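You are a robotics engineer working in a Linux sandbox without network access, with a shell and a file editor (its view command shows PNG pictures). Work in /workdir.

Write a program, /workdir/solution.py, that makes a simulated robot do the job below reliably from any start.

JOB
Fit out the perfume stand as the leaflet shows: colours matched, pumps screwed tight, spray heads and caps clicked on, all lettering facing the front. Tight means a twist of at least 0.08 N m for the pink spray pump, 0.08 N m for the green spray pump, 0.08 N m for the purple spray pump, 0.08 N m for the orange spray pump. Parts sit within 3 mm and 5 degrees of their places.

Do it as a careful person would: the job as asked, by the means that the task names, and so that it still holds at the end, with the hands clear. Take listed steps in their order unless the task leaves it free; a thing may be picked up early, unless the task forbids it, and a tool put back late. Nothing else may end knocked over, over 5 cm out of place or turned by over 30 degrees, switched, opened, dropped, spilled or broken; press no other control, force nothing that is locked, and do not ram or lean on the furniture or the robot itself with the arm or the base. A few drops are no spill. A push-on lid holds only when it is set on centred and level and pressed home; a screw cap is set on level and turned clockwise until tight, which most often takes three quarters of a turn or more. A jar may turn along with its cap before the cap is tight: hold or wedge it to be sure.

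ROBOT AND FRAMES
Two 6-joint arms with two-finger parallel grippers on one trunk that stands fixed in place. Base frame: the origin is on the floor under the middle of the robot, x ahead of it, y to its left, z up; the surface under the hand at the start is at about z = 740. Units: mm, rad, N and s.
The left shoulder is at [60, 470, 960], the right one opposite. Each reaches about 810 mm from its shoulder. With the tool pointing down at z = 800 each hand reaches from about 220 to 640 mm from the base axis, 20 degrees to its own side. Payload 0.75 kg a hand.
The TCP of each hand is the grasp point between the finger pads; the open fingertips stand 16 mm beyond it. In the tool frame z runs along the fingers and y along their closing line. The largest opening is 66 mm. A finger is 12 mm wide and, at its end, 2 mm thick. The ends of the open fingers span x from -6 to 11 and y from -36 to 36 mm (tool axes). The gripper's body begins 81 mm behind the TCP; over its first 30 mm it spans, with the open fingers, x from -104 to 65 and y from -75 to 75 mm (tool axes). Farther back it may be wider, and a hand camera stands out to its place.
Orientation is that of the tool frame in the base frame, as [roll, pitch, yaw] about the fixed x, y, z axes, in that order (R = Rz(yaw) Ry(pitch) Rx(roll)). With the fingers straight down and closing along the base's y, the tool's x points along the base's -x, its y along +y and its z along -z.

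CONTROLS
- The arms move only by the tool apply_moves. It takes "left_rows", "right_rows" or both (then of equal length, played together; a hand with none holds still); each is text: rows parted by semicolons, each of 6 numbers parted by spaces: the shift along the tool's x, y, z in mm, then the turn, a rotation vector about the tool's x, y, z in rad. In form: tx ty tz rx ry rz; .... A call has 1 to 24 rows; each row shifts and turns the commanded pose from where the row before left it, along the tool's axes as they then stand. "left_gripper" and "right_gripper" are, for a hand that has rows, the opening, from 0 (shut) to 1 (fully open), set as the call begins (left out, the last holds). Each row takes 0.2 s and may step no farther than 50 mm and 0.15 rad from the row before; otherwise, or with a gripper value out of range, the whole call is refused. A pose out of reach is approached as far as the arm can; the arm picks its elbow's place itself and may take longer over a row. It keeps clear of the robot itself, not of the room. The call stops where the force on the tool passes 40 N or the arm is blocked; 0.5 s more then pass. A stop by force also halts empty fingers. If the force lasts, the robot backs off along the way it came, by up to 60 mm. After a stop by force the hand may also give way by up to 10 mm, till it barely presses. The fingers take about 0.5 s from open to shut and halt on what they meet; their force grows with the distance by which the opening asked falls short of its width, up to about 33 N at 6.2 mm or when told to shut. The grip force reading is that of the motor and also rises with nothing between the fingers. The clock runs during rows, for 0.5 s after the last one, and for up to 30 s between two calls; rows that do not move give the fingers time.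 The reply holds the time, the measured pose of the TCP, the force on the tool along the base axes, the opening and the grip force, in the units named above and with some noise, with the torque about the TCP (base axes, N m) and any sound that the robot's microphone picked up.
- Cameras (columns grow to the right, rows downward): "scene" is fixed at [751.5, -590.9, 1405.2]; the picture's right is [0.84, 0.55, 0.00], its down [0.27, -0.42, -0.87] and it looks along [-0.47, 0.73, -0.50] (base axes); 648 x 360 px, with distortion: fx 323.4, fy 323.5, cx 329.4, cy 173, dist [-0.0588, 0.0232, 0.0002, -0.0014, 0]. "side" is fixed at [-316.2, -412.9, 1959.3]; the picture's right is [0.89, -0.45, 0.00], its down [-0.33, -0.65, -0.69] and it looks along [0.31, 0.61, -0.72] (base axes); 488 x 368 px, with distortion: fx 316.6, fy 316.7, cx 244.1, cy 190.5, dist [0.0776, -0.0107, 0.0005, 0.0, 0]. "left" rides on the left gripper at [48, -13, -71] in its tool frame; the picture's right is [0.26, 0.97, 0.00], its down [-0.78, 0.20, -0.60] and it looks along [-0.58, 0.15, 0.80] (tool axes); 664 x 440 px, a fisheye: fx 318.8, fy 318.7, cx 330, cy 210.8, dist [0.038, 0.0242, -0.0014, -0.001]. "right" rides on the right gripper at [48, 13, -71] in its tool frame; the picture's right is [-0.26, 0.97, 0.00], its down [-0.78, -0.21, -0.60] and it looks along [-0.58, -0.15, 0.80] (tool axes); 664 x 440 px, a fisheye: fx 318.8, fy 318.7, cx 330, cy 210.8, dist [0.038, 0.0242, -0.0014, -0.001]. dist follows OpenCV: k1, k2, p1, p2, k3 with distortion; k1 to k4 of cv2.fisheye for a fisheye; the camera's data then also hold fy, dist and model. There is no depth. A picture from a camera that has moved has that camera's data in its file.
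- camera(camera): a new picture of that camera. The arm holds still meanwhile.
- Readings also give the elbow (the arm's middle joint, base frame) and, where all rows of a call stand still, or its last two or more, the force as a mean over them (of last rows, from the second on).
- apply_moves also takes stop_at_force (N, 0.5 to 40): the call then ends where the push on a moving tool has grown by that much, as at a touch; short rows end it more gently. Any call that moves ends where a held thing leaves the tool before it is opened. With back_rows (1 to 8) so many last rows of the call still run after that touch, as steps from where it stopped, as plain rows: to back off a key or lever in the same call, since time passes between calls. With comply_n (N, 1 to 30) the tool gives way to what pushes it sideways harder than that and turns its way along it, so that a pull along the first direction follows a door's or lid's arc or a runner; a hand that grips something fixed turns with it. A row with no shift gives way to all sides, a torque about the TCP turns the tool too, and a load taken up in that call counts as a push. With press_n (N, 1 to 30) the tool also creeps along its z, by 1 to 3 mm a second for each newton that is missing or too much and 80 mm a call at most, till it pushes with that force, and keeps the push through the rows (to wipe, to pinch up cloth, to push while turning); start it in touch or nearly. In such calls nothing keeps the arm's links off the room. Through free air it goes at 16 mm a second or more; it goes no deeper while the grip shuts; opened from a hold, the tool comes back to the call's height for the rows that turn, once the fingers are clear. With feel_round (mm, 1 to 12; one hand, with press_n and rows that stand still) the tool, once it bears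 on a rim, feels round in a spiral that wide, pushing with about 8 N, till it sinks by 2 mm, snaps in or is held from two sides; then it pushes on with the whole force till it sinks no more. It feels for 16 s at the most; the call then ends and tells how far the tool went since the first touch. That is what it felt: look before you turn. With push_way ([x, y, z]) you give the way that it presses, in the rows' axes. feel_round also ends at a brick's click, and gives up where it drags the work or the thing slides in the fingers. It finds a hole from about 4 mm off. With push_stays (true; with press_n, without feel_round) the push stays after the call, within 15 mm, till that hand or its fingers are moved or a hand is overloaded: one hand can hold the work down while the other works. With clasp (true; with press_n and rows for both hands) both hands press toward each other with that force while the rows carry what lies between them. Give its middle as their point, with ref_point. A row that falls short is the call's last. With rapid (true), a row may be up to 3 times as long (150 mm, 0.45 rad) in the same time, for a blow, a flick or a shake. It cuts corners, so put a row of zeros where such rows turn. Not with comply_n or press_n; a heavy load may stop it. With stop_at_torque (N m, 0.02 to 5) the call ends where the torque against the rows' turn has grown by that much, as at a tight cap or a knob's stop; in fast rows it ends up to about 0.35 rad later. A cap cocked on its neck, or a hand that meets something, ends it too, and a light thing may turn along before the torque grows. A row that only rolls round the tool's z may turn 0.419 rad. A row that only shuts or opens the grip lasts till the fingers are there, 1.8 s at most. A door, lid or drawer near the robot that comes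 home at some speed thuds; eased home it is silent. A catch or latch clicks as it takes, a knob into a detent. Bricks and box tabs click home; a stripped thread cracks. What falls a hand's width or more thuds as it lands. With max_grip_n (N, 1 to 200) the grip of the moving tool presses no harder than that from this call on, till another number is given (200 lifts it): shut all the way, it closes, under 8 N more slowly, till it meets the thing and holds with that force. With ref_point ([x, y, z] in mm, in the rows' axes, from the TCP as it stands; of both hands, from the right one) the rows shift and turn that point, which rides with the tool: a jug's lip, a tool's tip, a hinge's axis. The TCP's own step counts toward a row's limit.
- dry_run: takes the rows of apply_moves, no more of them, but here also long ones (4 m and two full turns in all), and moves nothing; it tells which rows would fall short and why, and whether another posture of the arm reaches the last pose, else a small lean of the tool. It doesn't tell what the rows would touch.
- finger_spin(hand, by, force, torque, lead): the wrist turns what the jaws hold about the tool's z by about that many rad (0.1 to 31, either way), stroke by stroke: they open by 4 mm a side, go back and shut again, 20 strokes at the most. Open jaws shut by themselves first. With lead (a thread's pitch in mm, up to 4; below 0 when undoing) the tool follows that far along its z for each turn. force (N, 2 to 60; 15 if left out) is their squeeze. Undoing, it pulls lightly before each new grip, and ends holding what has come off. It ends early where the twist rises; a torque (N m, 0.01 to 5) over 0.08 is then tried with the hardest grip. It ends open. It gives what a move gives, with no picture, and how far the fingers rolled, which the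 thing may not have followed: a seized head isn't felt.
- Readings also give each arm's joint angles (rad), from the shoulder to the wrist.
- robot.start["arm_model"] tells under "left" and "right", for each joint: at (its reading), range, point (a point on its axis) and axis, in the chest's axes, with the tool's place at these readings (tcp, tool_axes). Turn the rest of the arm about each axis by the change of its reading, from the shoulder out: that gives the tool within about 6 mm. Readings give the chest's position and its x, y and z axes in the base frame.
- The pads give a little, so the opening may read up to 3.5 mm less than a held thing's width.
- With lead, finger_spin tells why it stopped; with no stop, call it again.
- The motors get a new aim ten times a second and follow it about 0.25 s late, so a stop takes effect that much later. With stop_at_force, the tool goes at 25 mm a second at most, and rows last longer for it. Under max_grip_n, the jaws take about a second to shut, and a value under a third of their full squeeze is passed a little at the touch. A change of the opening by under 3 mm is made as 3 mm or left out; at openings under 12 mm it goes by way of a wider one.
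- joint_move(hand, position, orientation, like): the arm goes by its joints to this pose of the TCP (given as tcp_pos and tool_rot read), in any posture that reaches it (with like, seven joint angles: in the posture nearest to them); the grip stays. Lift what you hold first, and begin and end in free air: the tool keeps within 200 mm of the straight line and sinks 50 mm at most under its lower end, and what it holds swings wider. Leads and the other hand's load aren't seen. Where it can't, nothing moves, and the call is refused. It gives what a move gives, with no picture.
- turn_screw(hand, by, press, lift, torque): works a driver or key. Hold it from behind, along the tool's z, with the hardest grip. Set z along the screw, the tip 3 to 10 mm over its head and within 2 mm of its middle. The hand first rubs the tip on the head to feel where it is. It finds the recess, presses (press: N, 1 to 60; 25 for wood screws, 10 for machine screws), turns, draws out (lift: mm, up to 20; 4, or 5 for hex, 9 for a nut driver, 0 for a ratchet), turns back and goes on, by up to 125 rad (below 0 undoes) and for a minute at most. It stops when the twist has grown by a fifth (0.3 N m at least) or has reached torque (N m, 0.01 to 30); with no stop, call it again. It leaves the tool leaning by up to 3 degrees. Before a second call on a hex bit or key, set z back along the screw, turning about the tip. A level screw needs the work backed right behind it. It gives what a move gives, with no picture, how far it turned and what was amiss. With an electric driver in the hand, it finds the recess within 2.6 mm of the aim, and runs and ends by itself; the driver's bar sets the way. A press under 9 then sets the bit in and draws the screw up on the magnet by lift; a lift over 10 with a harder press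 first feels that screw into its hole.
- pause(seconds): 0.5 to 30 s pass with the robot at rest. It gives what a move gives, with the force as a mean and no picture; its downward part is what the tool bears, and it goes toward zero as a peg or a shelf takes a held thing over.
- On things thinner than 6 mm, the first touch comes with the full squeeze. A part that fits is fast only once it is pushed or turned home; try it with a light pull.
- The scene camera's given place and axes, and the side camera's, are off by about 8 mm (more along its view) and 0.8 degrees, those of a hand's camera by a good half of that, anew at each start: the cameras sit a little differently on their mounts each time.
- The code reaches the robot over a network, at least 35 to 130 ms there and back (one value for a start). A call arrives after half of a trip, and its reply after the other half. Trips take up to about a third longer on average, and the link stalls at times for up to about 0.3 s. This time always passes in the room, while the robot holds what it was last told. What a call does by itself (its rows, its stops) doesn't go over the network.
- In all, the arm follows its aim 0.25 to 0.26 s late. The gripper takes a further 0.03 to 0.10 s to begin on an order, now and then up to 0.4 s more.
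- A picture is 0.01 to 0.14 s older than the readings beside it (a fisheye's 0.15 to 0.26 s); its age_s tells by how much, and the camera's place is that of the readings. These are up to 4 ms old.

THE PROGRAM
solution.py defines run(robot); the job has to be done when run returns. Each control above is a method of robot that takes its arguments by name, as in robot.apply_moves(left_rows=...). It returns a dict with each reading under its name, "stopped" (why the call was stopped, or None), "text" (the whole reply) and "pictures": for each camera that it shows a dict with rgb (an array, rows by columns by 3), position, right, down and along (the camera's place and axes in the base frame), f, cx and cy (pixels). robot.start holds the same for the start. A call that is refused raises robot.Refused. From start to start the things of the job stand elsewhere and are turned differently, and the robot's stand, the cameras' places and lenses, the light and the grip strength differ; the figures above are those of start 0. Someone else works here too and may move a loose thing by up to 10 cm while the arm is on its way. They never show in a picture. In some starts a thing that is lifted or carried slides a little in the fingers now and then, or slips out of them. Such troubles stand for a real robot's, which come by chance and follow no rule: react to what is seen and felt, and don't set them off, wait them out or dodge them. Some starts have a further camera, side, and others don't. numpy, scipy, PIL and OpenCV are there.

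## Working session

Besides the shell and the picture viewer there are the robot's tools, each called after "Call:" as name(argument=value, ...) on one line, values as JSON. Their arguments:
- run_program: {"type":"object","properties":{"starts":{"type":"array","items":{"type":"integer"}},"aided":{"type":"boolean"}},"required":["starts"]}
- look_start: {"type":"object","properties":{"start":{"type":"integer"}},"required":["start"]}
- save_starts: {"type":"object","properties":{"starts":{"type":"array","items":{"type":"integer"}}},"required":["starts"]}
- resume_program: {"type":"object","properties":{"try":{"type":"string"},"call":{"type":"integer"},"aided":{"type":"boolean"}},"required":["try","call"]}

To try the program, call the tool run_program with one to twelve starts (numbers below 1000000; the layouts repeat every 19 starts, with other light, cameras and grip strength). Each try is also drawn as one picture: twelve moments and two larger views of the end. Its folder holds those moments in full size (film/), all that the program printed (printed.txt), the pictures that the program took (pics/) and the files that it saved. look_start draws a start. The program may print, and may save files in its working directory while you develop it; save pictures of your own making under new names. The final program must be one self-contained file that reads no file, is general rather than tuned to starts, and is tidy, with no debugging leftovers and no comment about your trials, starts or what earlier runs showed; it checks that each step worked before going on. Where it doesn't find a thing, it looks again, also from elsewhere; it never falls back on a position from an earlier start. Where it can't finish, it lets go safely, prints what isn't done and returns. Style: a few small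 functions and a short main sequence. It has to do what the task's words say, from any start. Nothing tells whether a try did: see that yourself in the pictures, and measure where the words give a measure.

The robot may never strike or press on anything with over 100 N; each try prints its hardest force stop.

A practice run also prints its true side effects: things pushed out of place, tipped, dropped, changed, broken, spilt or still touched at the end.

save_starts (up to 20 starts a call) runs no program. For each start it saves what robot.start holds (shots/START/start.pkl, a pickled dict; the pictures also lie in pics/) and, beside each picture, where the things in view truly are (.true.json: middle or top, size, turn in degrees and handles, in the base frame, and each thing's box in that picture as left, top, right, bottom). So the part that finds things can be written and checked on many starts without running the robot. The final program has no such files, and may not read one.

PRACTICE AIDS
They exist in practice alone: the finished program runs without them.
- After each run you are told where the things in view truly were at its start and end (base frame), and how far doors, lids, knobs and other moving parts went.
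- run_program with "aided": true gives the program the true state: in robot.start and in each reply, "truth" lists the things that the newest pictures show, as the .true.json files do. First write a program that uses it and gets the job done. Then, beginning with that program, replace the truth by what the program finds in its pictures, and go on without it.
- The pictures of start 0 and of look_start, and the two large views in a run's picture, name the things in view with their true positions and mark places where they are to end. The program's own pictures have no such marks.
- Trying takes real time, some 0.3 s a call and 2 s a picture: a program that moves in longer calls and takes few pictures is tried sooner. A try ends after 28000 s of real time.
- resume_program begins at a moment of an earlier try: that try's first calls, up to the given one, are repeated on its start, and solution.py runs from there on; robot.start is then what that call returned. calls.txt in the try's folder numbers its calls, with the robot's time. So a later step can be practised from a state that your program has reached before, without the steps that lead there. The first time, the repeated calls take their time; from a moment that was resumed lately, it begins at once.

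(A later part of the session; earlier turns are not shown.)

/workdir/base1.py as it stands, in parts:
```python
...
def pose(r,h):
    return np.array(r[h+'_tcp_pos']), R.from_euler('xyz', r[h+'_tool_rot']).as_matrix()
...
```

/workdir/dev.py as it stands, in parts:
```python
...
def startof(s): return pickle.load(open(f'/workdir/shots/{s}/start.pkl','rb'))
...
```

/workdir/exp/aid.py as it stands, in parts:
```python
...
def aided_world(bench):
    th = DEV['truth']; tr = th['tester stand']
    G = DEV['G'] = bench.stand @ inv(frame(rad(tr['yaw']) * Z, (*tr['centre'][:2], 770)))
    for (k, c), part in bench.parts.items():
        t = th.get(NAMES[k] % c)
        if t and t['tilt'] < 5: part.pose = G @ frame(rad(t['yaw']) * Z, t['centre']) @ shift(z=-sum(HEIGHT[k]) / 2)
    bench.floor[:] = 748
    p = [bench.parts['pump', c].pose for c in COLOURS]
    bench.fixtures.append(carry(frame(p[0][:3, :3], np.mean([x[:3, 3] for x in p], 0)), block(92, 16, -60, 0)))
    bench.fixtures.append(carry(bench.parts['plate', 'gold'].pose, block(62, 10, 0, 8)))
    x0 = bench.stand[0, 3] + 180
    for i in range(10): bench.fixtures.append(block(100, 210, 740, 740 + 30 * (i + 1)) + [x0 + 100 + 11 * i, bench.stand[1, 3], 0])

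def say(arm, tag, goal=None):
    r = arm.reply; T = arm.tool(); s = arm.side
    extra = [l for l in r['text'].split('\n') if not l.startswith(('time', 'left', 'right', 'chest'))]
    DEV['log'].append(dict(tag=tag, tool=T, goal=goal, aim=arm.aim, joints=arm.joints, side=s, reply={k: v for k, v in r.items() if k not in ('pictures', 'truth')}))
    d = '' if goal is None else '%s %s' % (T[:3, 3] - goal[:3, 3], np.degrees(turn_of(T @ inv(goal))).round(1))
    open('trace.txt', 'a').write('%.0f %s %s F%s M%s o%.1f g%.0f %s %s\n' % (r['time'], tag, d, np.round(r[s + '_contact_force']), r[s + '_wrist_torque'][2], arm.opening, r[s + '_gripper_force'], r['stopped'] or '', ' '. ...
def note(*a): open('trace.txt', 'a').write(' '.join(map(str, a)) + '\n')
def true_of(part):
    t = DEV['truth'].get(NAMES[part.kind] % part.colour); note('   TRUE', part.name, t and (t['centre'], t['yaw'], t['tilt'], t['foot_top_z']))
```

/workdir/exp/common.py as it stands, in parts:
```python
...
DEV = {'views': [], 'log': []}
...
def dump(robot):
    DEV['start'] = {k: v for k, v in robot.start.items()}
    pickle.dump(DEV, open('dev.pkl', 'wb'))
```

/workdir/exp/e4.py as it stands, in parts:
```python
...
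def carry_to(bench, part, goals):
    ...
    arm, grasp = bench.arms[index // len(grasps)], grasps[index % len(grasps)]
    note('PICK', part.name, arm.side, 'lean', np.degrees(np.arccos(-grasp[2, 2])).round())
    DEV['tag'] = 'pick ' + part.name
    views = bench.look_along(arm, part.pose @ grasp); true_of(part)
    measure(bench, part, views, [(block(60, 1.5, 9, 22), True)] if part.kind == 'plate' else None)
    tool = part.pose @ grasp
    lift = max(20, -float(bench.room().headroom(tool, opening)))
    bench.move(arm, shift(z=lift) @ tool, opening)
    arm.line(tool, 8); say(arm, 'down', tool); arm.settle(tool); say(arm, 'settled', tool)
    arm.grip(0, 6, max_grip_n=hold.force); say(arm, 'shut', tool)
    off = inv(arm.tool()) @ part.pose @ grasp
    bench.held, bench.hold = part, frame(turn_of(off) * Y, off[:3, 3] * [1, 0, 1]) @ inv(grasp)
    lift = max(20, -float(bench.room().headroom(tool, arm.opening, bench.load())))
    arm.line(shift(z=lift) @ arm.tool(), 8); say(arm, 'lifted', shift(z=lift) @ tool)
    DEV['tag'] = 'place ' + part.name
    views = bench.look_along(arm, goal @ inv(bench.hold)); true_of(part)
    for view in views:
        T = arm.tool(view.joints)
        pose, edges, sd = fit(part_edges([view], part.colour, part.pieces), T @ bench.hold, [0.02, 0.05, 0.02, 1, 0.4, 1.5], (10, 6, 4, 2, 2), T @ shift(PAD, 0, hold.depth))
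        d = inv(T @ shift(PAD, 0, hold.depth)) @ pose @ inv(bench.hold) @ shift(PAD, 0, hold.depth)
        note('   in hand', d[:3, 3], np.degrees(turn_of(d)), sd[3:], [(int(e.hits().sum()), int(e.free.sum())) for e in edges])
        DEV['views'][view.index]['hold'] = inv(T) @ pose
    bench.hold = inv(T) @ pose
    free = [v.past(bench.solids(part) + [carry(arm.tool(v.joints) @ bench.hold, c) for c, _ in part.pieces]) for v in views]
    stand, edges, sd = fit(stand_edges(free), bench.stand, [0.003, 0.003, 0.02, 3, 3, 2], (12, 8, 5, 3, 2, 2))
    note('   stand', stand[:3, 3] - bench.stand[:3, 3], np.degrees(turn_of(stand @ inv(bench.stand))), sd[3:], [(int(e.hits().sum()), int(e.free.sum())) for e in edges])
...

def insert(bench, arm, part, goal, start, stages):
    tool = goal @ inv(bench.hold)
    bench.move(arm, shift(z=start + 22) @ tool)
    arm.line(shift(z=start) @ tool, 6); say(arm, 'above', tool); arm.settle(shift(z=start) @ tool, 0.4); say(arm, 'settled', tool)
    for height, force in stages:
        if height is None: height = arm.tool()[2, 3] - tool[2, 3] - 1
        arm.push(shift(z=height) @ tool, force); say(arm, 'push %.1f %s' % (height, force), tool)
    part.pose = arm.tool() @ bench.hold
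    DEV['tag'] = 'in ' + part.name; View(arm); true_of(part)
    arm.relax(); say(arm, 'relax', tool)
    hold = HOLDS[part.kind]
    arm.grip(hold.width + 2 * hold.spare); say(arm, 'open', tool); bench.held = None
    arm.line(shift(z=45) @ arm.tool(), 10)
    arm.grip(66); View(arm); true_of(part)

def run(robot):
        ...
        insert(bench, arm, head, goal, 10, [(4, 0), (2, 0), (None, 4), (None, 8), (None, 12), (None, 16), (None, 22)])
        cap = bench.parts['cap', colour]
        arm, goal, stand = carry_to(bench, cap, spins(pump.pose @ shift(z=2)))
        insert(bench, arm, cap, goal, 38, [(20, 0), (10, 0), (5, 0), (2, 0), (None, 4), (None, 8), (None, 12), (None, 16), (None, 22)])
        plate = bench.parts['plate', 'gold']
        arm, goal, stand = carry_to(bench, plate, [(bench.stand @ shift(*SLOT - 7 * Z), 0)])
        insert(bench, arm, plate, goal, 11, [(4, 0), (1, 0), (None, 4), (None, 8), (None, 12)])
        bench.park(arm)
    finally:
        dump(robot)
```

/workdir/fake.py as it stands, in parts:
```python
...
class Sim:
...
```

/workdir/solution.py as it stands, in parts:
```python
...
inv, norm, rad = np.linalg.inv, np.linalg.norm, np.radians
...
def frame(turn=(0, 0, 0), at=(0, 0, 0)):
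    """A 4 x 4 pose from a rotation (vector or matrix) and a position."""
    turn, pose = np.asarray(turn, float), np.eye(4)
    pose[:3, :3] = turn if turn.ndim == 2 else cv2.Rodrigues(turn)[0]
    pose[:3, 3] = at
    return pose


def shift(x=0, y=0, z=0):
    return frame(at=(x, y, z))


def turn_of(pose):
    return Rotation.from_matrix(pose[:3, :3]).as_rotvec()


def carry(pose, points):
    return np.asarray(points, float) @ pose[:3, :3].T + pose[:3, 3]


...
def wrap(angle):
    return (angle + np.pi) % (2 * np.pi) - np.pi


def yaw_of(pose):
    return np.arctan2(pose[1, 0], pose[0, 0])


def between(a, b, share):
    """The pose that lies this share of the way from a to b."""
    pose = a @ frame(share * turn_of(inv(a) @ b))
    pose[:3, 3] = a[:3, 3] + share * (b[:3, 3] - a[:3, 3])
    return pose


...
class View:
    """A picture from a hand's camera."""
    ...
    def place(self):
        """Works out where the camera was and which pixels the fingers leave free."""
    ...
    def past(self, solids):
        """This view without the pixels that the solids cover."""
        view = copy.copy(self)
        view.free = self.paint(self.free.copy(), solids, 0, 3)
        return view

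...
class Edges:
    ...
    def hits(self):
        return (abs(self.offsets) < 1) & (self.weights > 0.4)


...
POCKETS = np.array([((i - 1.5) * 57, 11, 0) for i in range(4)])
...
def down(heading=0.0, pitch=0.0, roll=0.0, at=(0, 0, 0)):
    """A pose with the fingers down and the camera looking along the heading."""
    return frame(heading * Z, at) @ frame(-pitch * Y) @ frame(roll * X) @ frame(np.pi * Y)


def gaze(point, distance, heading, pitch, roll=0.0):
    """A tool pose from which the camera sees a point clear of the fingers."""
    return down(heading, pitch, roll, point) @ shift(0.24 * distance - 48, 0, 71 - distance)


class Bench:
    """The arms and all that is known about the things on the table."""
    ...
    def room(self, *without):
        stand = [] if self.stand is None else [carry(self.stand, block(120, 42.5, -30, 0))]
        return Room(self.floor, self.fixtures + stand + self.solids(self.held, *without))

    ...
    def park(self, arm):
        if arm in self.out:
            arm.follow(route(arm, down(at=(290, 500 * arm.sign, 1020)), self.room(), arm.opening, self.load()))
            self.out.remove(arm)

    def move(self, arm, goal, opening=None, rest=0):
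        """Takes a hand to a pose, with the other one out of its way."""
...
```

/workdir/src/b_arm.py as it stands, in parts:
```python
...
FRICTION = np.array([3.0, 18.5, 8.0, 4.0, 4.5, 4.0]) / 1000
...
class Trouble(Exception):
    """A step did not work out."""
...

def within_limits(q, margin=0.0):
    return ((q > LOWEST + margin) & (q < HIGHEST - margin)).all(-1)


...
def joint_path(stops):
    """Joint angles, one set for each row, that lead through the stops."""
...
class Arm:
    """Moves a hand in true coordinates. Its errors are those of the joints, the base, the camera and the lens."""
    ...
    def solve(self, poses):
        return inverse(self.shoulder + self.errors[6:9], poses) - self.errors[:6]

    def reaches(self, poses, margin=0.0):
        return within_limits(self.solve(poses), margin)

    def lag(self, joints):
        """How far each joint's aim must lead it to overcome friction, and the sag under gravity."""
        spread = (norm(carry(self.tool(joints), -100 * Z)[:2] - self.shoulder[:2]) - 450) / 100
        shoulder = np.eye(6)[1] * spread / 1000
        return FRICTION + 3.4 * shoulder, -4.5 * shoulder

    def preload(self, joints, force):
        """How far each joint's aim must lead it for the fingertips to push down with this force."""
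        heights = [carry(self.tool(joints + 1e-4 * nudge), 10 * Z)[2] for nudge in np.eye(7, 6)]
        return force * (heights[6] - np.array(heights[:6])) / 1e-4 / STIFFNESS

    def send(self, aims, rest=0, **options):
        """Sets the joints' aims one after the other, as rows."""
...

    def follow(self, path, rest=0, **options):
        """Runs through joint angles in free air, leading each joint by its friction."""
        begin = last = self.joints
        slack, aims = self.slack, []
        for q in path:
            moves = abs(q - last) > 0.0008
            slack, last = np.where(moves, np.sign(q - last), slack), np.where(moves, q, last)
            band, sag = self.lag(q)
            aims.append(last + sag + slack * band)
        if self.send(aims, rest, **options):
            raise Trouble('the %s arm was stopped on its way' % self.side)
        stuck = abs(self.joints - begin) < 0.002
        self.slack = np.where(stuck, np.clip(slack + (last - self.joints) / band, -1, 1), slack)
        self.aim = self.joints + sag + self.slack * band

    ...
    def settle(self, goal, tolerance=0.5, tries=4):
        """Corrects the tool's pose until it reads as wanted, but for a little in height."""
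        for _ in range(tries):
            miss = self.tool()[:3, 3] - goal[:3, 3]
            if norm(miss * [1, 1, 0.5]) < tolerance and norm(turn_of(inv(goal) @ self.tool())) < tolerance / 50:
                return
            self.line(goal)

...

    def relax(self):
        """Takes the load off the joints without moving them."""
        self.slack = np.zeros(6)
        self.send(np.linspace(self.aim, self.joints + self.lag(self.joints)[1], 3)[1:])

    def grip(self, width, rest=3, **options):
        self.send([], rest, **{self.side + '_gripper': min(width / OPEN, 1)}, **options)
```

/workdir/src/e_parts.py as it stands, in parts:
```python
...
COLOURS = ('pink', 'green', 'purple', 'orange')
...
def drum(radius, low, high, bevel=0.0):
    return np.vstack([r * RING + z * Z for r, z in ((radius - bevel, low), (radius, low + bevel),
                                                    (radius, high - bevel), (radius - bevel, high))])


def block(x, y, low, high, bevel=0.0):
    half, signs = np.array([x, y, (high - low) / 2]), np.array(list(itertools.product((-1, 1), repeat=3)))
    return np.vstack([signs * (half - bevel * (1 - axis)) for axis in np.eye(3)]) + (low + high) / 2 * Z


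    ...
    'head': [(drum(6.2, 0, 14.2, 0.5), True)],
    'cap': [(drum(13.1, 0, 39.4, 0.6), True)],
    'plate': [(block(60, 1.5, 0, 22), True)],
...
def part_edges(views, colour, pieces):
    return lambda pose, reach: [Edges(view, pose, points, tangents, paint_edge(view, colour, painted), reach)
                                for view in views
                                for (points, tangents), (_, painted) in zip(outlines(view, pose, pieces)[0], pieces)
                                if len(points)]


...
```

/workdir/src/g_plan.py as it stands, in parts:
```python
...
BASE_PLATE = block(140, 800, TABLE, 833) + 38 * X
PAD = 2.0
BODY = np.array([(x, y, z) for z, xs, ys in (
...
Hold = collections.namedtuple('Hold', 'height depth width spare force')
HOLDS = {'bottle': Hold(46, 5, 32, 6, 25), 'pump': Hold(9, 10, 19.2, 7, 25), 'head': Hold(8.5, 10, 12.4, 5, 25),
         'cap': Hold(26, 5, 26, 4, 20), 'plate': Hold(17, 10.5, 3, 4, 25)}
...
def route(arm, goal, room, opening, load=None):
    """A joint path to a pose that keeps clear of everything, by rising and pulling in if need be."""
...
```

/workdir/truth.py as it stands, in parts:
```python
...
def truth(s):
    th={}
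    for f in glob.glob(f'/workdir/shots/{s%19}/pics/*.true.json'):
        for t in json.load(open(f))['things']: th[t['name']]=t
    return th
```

View /workdir/v/a.png

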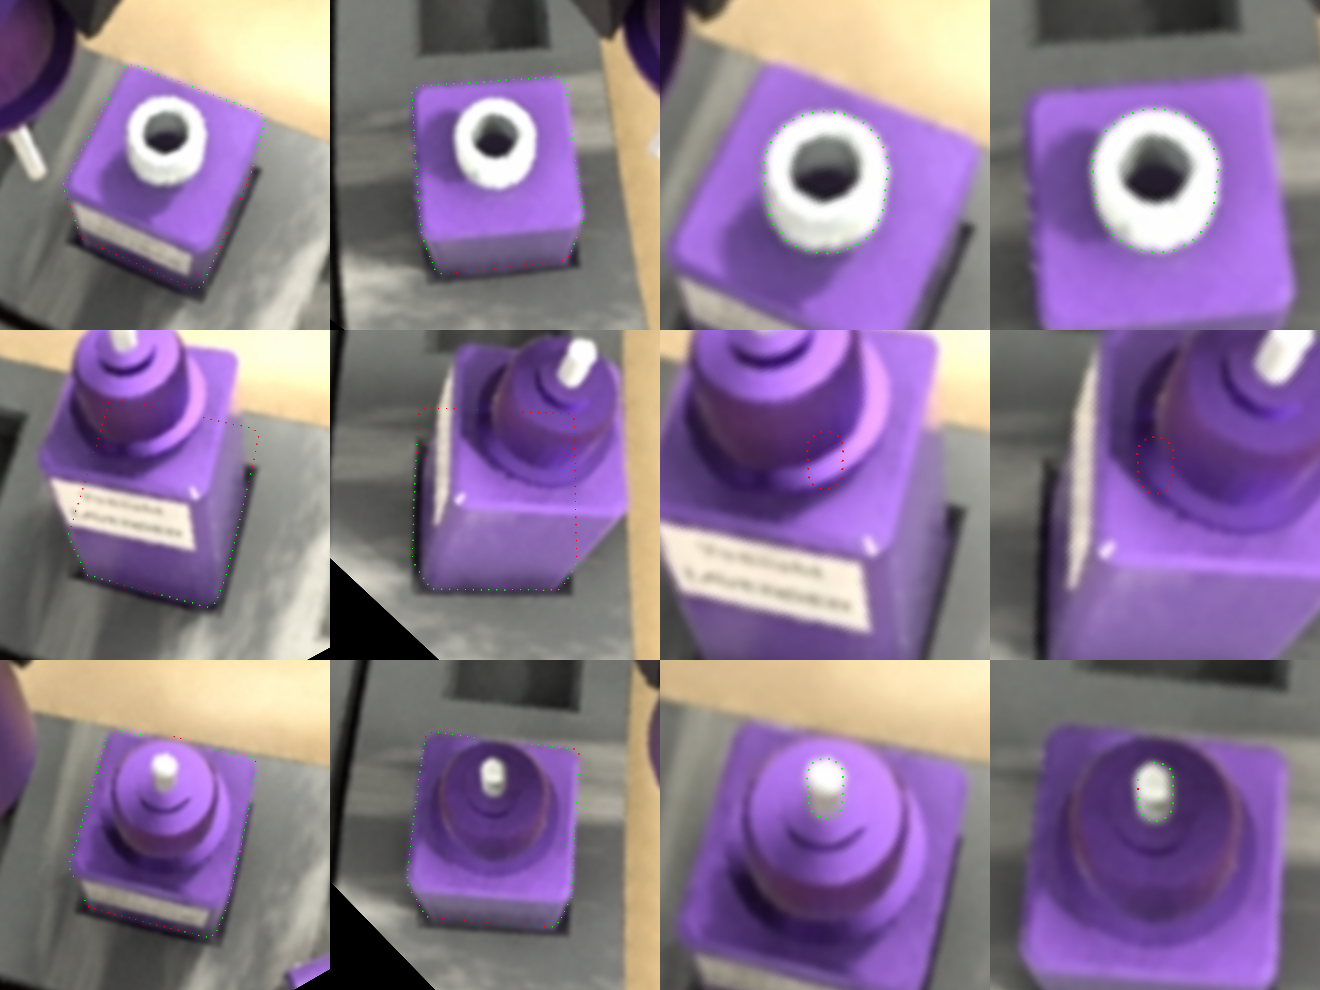

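```bash
cd /workdir; . env.sh; python - <<'E'
s=open('src/b_arm.py').read()
a=s.index('    def follow(');b=s.index('    def relax(')
s=s[:a]+'''    def lead(self, path):
        """The aims that take the joints along a path against their friction."""
        last, aims = self.joints, []
        for q in path:
            moves = abs(q - last) > 0.0008
            self.slack, last = np.where(moves, np.sign(q - last), self.slack), np.where(moves, q, last)
            band, sag = self.lag(q)
            aims.append(last + sag + self.slack * band)
        return aims

    def follow(self, path, rest=0, **options):
        """Runs through joint angles in free air, and learns from where the joints come to rest."""
        begin = self.joints
        if self.send(self.lead(path), rest, **options):
            raise Trouble('the %s arm was stopped on its way' % self.side)
        band, sag = self.lag(self.joints)
        stuck = abs(self.joints - begin) < 0.002
        self.slack = np.where(stuck, np.clip((self.aim - self.joints - sag) / band, -1, 1), self.slack)
        self.aim = self.joints + sag + self.slack * band

    def straight(self, goal, step):
        here = self.tool()
        count = int(max(norm(goal[:3, 3] - here[:3, 3]) / step, norm(turn_of(inv(here) @ goal)) / 0.1)) + 1
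        path = self.solve(np.array([between(here, goal, (i + 1) / count) for i in range(count)]))
        if not within_limits(path, -0.06).all():
            raise Trouble('the %s hand cannot reach there' % self.side)
        return path

    def line(self, goal, step=15.0, **options):
        self.follow(self.straight(goal, step), **options)

    def miss(self, goal, point, joints=None):
        """How far a point of the tool is from its goal in x and y, and the tool's turn about the vertical."""
        tool = self.tool(joints)
        return np.r_[(carry(goal, point) - carry(tool, point))[:2], 40 * turn_of(goal @ inv(tool))[2]]

    def trim(self, goal, point, tolerance):
        """Bends only the wrist, which has little friction, until a point of the tool is over its goal."""
        for _ in range(4):
            miss = self.miss(goal, point)
            if norm(miss) < tolerance or norm(miss) > 8:
                break
            slopes = np.array([miss - self.miss(goal, point, self.joints + 1e-4 * nudge) for nudge in np.eye(6)[3:]]) / 1e-4
            self.follow([self.joints + np.r_[0, 0, 0, np.linalg.solve(slopes @ slopes.T + 20 * np.eye(3), slopes @ miss)]])
        if norm(self.miss(goal, point)) > 2:
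            raise Blocked('the %s hand did not get to its place' % self.side)

    def descend(self, goal, point, tolerance, last=6.0):
        """Comes straight down to a pose. The last stretch is exact, since no large joint reverses in it."""
        self.line(shift(z=last) @ goal, 10)
        self.trim(goal, point, 1.5)
        self.line(goal, 3)
        self.trim(goal, point, tolerance)

    def push(self, goal, force, step=3.0):
        """Goes down towards a pose and ends with a downward force. Gives the height that is left."""
        aims = self.lead(self.straight(shift(z=min(self.tool()[2, 3] - goal[2, 3] - 1, 0)) @ goal, step))
        self.send(aims + [aims[-1] + self.preload(self.joints, share * force)
                          for share in np.linspace(0, 1, int(force / 4) + 2)[1:]], 1)
        return self.tool()[2, 3] - goal[2, 3]

'''+s[b:]
s=s.replace('''def within_limits''','''class Blocked(Trouble):
    """The hand was kept from a place."""


def within_limits''')
open('src/b_arm.py','w').write(s)
s=open('src/g_plan.py').read()
s=s.replace("PAD = 2.0","PAD = 0.0").replace("'pump': Hold(9, 10, 19.2, 7, 25)","'pump': Hold(10.5, 10, 19.2, 6, 25)")
open('src/g_plan.py','w').write(s)
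s=open('src/e_parts.py').read()
s=s.replace("drum(13.1, 0, 39.4, 0.6)","drum(13.1, 0, 39.4, 1.0)")
open('src/e_parts.py','w').write(s)

s=open('exp/e4.py').read()
s=s.replace("arm.line(tool, 8); say(arm, 'down', tool); arm.settle(tool); say(arm, 'settled', tool)","arm.descend(tool, hold.depth * Z, 0.4); say(arm, 'down', tool)")
s=s.replace("frame(turn_of(off) * Y, off[:3, 3] * [1, 0, 1])","frame(turn_of(off) * [1, 1, 0], off[:3, 3] * [1, 0, 1])")
a=s.index('def insert')
s=s[:a]+'''
def site(bench, arm, part, stand):
    views = [View.__new__(View) for _ in range(0)] or DEV['last']
    held = lambda v: [carry(arm.tool(v.joints) @ bench.hold, c) for c, _ in part.pieces]
    free = [v.past(held(v)) for v in views]
    B0 = stand @ shift(*POCKETS[COLOURS.index(part.colour)] - 20 * Z)
    pieces = [(block(15.9, 15.9, 20, 58.2, 1.3), True)] + {'pump': [(drum(7.5, 58.2, 70, .8), False)], 'head': [(drum(1.9, 78, 87.3, .3), False)], 'cap': []}[part.kind]
    P, ed, sd = fit(part_edges(free, part.colour, pieces), B0, [3e-3, 3e-3, .02, 1, 1, 1], (8, 6, 4, 3, 2, 2))
    note('   site', P[:3, 3] - B0[:3, 3], carry(P, 87 * Z) - carry(B0, 87 * Z), sd[3:], [(int(e.hits().sum()), int(e.free.sum())) for e in ed])
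    return P

def above(bench, arm, goal, start, tip):
    tool = goal @ inv(bench.hold)
    bench.move(arm, shift(z=start + 20) @ tool)
    arm.descend(shift(z=start) @ tool, carry(bench.hold, tip), 0.3); say(arm, 'above', tool)
    return shift(z=tool[2, 3] - arm.tool()[2, 3]) @ arm.tool()

def stages(arm, tool, steps):
    for height, force in steps:
        if height is None: height = arm.tool()[2, 3] - tool[2, 3] - 1
        arm.push(shift(z=height) @ tool, force); say(arm, 'push %.1f %s' % (height, force), tool)
        if 'snap' in arm.reply['text']: break

def release(bench, arm, part):
    part.pose = arm.tool() @ bench.hold
    arm.relax(); hold = HOLDS[part.kind]
    arm.grip(hold.width + 2 * hold.spare); say(arm, 'open'); bench.held = None
    arm.line(shift(z=45) @ arm.tool(), 10)
    DEV['tag'] = 'in ' + part.name; View(arm); true_of(part)

def strokes(bench, pump):
    best = None
    for arm in bench.arms:
        for lean in (0, 5, 10, 15):
            tools = np.array([shift(*pump.pose[:3, 3]) @ frame(-rad(a) * Z, 10.5 * Z) @ frame(rad(180 + lean) * Y) @ shift(z=-10) for a in range(0, 720, 15)])
            q = arm.solve(tools); ok = within_limits(q, 0.03) & arm.reaches(shift(z=35) @ tools, 0.0)
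            for i in range(24):
                n = 0
                while n < 23 and ok[i + n] and ok[i + n + 1] and abs(q[i + n + 1] - q[i + n]).max() < 0.7: n += 1
                if best is None or n - lean / 3 > best[0]: best = n - lean / 3, arm, tools[i:i + n + 1], lean
    return best[1:]

def screw(bench, pump, force, total):
    arm, tools, lean = strokes(bench, pump); note('SCREW', arm.side, lean, len(tools))
    bench.move(arm, shift(z=35) @ tools[0], 30); arm.descend(tools[0], 10 * Z, 0.4); say(arm, 'at pump', tools[0])
    turned = 0
    for f in force:
        arm.grip(0, 5, max_grip_n=f); say(arm, 'shut', tools[0])
        path = arm.solve(tools); path = path - path[0] + arm.joints
        for i in range(1, len(path), 5):
            arm.send(arm.lead(joint_path(np.vstack([arm.joints, path[i:i + 5]]))), 1); turned += 15 * len(path[i:i + 5])
            say(arm, 'turn %d lag %.1f' % (turned, 1000 * (arm.aim - arm.joints)[5]), tools[min(i + 4, len(path) - 1)])
            if turned % 150 < 75 : DEV['tag'] = 'spun'; View(arm); true_of(pump)
            if turned > total: break
        arm.relax(); arm.grip(30)
        if turned > total: break
        arm.follow(joint_path(np.vstack([arm.joints, arm.solve(tools[::-1])])[::3 if lean == 0 else 1].tolist() and np.vstack([arm.joints, arm.solve(tools[::-1])])))
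        arm.trim(tools[0], 10 * Z, 0.5); say(arm, 'back', tools[0])
    arm.line(shift(z=35) @ arm.tool(), 10); View(arm); true_of(pump)

def run(robot):
    bench = Bench(robot)
    DEV['truth'] = {t['name']: t for t in robot.start['truth']}
    try:
        DEV['tag'] = 'survey'
        survey(bench); aided_world(bench)
        DEV['errors'] = [a.errors for a in bench.arms]; DEV['stand'] = bench.stand
        left, right = bench.arms
        if abs(bench.stand[1, 3] + 43) < 15:
            DEV['tag'] = 'finger'
            for heading in (0, 90, 135):
                bench.move(right, down(rad(heading), rad(0), 0, (330, -20, 960)), 10); bench.out = set()
                left.follow(route(left, gaze((330, -20, 1000), 230, rad(-80), rad(50)), bench.room(), 66), 2)
                v = View(left); DEV['views'][v.index]['other'] = right.tool(); DEV['views'][v.index]['other_opening'] = right.opening
                bench.out = {left}; bench.park(left); bench.out = {right}
        colour = 'purple' if abs(wrap(yaw_of(bench.stand) + 1.57)) < 1.5 else 'green'
        pocket = POCKETS[COLOURS.index(colour)]
        bottle = bench.parts['bottle', colour]
        arm, goal, stand = carry_to(bench, bottle, [(bench.stand @ shift(*pocket - 20 * Z), 0)])
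        stages(arm, above(bench, arm, goal, 23, 0 * Z), [(14, 0), (0, 3)]); release(bench, arm, bottle)
        bottle.pose = bench.stand @ shift(*pocket - 20 * Z)
        spins = lambda pose: [(pose @ frame(rad(a) * Z), 0) for a in range(0, 360, 15)]
        pump = bench.parts['pump', colour]
        arm, goal, stand = carry_to(bench, pump, spins(bottle.pose @ shift(z=63)))
        goal[:3, 3] = carry(site(bench, arm, pump, stand), 63 * Z)
        stages(arm, above(bench, arm, goal, 59, -48 * Z), [(48, 0), (12, 0), (0, 2)]); release(bench, arm, pump)
        pump.pose = goal
        screw(bench, pump, (12, 20, 33, 33, 33, 33, 33, 33), 640)
        pump.pose = bottle.pose @ shift(z=60.3)
        head = bench.parts['head', colour]
        arm, goal, stand = carry_to(bench, head, spins(pump.pose @ shift(z=21)))
        goal[:3, 3] = carry(site(bench, arm, head, stand), 81.3 * Z)
        for dx, dy in ((0, 1.6), (1.0, 0), (0, 0)):
            tool = goal @ inv(bench.hold); g = shift(dx, dy) @ tool
            if dy: bench.move(arm, shift(z=28) @ g)
            arm.descend(shift(z=8) @ g, carry(bench.hold, 0 * Z), 0.3); say(arm, 'above', tool)
            g = shift(z=tool[2, 3] - arm.tool()[2, 3]) @ arm.tool()
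            stages(arm, g, [(4, 0), (2, 0), (None, 3)]); say(arm, '   rel', tool)
            if dx or dy: arm.relax(); arm.line(shift(z=22) @ g)
        DEV['tag'] = 'on stem'; View(arm); true_of(head)
        stages(arm, g, [(None, 6), (None, 9), (None, 12), (None, 15), (None, 18), (None, 22)]); release(bench, arm, head)
        bench.park(arm)
    finally:
        dump(robot)
'''
s=s.replace("    for view in views:\n        T =","    DEV['last'] = views\n    for view in views:\n        T =")
s=s.replace("    finally:\n        dump","    finally:\n        DEV.pop('last', 0); dump")
open('exp/e5.py','w').write(s)
E
cat src/*.py exp/common.py exp/aid.py exp/e5.py > solution.py
cat > t12.py <<'E'
from fake import *
os.chdir('/tmp')
for f in ('common','aid','e5'): exec(open(f'/workdir/exp/{f}.py').read())
import fake
FRICTION[:]=0
_r=Sim.reply
def reply(s):
    r=_r(s)
    for h in s.pose: r[h+'_contact_force']=[0,0,0];r[h+'_wrist_torque']=[0,0,0];r[h+'_gripper_force']=0
    return r
Sim.reply=reply
Arm.lag=lambda s,q:(np.full(6,1e-9),np.zeros(6))
Arm.preload=lambda s,q,f:np.zeros(6)
fit=lambda m,p,*a:(p,[],np.zeros(6))
for n in (12,0,1,4):
    st=startof(n);st['truth']=list(truth(n).values());tr=truth(n)['tester stand']
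    def survey(b): b.stand=frame(rad(tr['yaw'])*Z,(*tr['centre'][:2],770))
    r=Sim(st)
    try: run(r);print(n,r.calls,r.rows*.2+r.calls*.65)
    except Exception as e:
        import traceback;traceback.print_exc()
E
rm -f /tmp/trace.txt; timeout 500 python t12.py; grep -E "PICK|SCREW" /tmp/trace.txt
```

```text
12 116 261.6
0 110 241.9
1 99 204.55
4 106 221.3
PICK purple bottle left lean 30.0
PICK purple pump right lean 0.0
SCREW right 0 22
PICK purple head right lean 0.0
PICK green bottle left lean 0.0
PICK green pump right lean 15.0
SCREW left 0 22
PICK green head right lean 15.0
PICK purple bottle left lean 0.0
PICK purple pump left lean 20.0
SCREW left 0 23
PICK purple head left lean 20.0
PICK purple bottle left lean 15.0
PICK purple pump right lean 0.0
SCREW right 0 22
PICK purple head right lean 0.0
```

```bash
cd /workdir && ls -la . src exp && wc -l src/*.py exp/*.py solution.py && cat env.sh
```

```text
.:
total 2552
drwxr-xr-x  9 agent agent    4096 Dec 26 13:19 .
drwxr-xr-x 22 root  root     4096 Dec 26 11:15 ..
-rw-r--r--  1 agent agent     278 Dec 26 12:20 X_3_left.pkl
-rw-r--r--  1 agent agent     278 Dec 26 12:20 X_3_right.pkl
-rw-r--r--  1 agent agent     278 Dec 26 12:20 X_4_left.pkl
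-rw-r--r--  1 agent agent     278 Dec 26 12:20 X_4_right.pkl
-rw-r--r--  1 agent agent    1438 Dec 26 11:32 base0.py
-rw-r--r--  1 agent agent    3142 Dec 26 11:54 base1.py
-rw-r--r--  1 agent agent    2347 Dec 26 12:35 dev.py
-rw-r--r--  1 agent agent     765 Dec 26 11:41 dims.py
-rw-r--r--  1 agent agent      48 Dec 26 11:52 env.sh
-rw-r--r--  1 agent agent    2255 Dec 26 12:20 err.py
drwxr-xr-x  2 agent agent    4096 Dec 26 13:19 exp
-rw-r--r--  1 agent agent    1342 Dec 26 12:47 fake.py
-rw-r--r--  1 agent agent    2592 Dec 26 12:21 fingerfit.py
-rw-r--r--  1 agent agent    1561 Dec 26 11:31 geo.py
-rw-r--r--  1 agent agent     910 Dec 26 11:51 kin.py
-rw-r--r--  1 agent agent     618 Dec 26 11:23 lay.py
-rw-r--r--  1 agent agent     481 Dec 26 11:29 mont.py
drwxr-xr-x  2 agent agent    4096 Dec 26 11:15 pics
drwxr-xr-x 29 agent agent    4096 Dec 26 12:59 runs
-rw-r--r--  1 agent agent 2384861 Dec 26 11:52 sfit.pkl
-rw-r--r--  1 agent agent    4893 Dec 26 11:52 sfit.py
drwxr-xr-x 21 agent agent    4096 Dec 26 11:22 shots
-rw-r--r--  1 agent agent   53172 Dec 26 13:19 solution.py
drwxr-xr-x  2 agent agent    4096 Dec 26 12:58 src
drwxr-xr-x  3 agent agent    4096 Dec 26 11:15 start0
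-rw-r--r--  1 agent agent     548 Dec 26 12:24 t1.py
-rw-r--r--  1 agent agent     483 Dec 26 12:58 t10.py
-rw-r--r--  1 agent agent    1313 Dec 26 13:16 t11.py
-rw-r--r--  1 agent agent     752 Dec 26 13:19 t12.py
-rw-r--r--  1 agent agent     762 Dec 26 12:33 t2.py
-rw-r--r--  1 agent agent     413 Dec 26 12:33 t3.py
-rw-r--r--  1 agent agent    2009 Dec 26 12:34 t4.py
-rw-r--r--  1 agent agent     990 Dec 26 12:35 t5.py
-rw-r--r--  1 agent agent     662 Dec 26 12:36 t6.py
-rw-r--r--  1 agent agent    2822 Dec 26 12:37 t7.py
-rw-r--r--  1 agent agent    1381 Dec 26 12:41 t8.py
-rw-r--r--  1 agent agent     956 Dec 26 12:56 t9.py
-rw-r--r--  1 agent agent    1184 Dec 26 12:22 top.py
-rw-r--r--  1 agent agent     197 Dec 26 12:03 truth.py
drwxr-xr-x  2 agent agent    4096 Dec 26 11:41 v

exp:
total 52
drwxr-xr-x 2 agent agent 4096 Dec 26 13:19 .
drwxr-xr-x 9 agent agent 4096 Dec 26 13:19 ..
-rw-r--r-- 1 agent agent 1975 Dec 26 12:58 aid.py
-rw-r--r-- 1 agent agent  841 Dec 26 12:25 common.py
-rw-r--r-- 1 agent agent 2334 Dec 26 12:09 e1.py
-rw-r--r-- 1 agent agent 1343 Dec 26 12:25 e2.py
-rw-r--r-- 1 agent agent  378 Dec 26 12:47 e3.py
-rw-r--r-- 1 agent agent 6782 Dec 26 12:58 e4.py
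-rw-r--r-- 1 agent agent 9028 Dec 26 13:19 e5.py
-rw-r--r-- 1 agent agent 2130 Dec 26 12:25 survey0.py

src:
total 60
drwxr-xr-x 2 agent agent 4096 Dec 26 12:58 .
drwxr-xr-x 9 agent agent 4096 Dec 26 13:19 ..
-rw-r--r-- 1 agent agent 2856 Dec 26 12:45 a_geom.py
-rw-r--r-- 1 agent agent 7785 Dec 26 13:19 b_arm.py
-rw-r--r-- 1 agent agent 7359 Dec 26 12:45 c_view.py
-rw-r--r-- 1 agent agent 5752 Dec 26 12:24 d_stand.py
-rw-r--r-- 1 agent agent 5582 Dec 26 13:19 e_parts.py
-rw-r--r-- 1 agent agent 6334 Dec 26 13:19 g_plan.py
-rw-r--r-- 1 agent agent 5660 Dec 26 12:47 h_bench.py
    81 src/a_geom.py
   169 src/b_arm.py
   153 src/c_view.py
   108 src/d_stand.py
   110 src/e_parts.py
   117 src/g_plan.py
   115 src/h_bench.py
    26 exp/aid.py
    18 exp/common.py
    41 exp/e1.py
    26 exp/e2.py
    12 exp/e3.py
   103 exp/e4.py
   145 exp/e5.py
    43 exp/survey0.py
  1042 solution.py
  2309 total
export OMP_NUM_THREADS=1 OPENBLAS_NUM_THREADS=1
```

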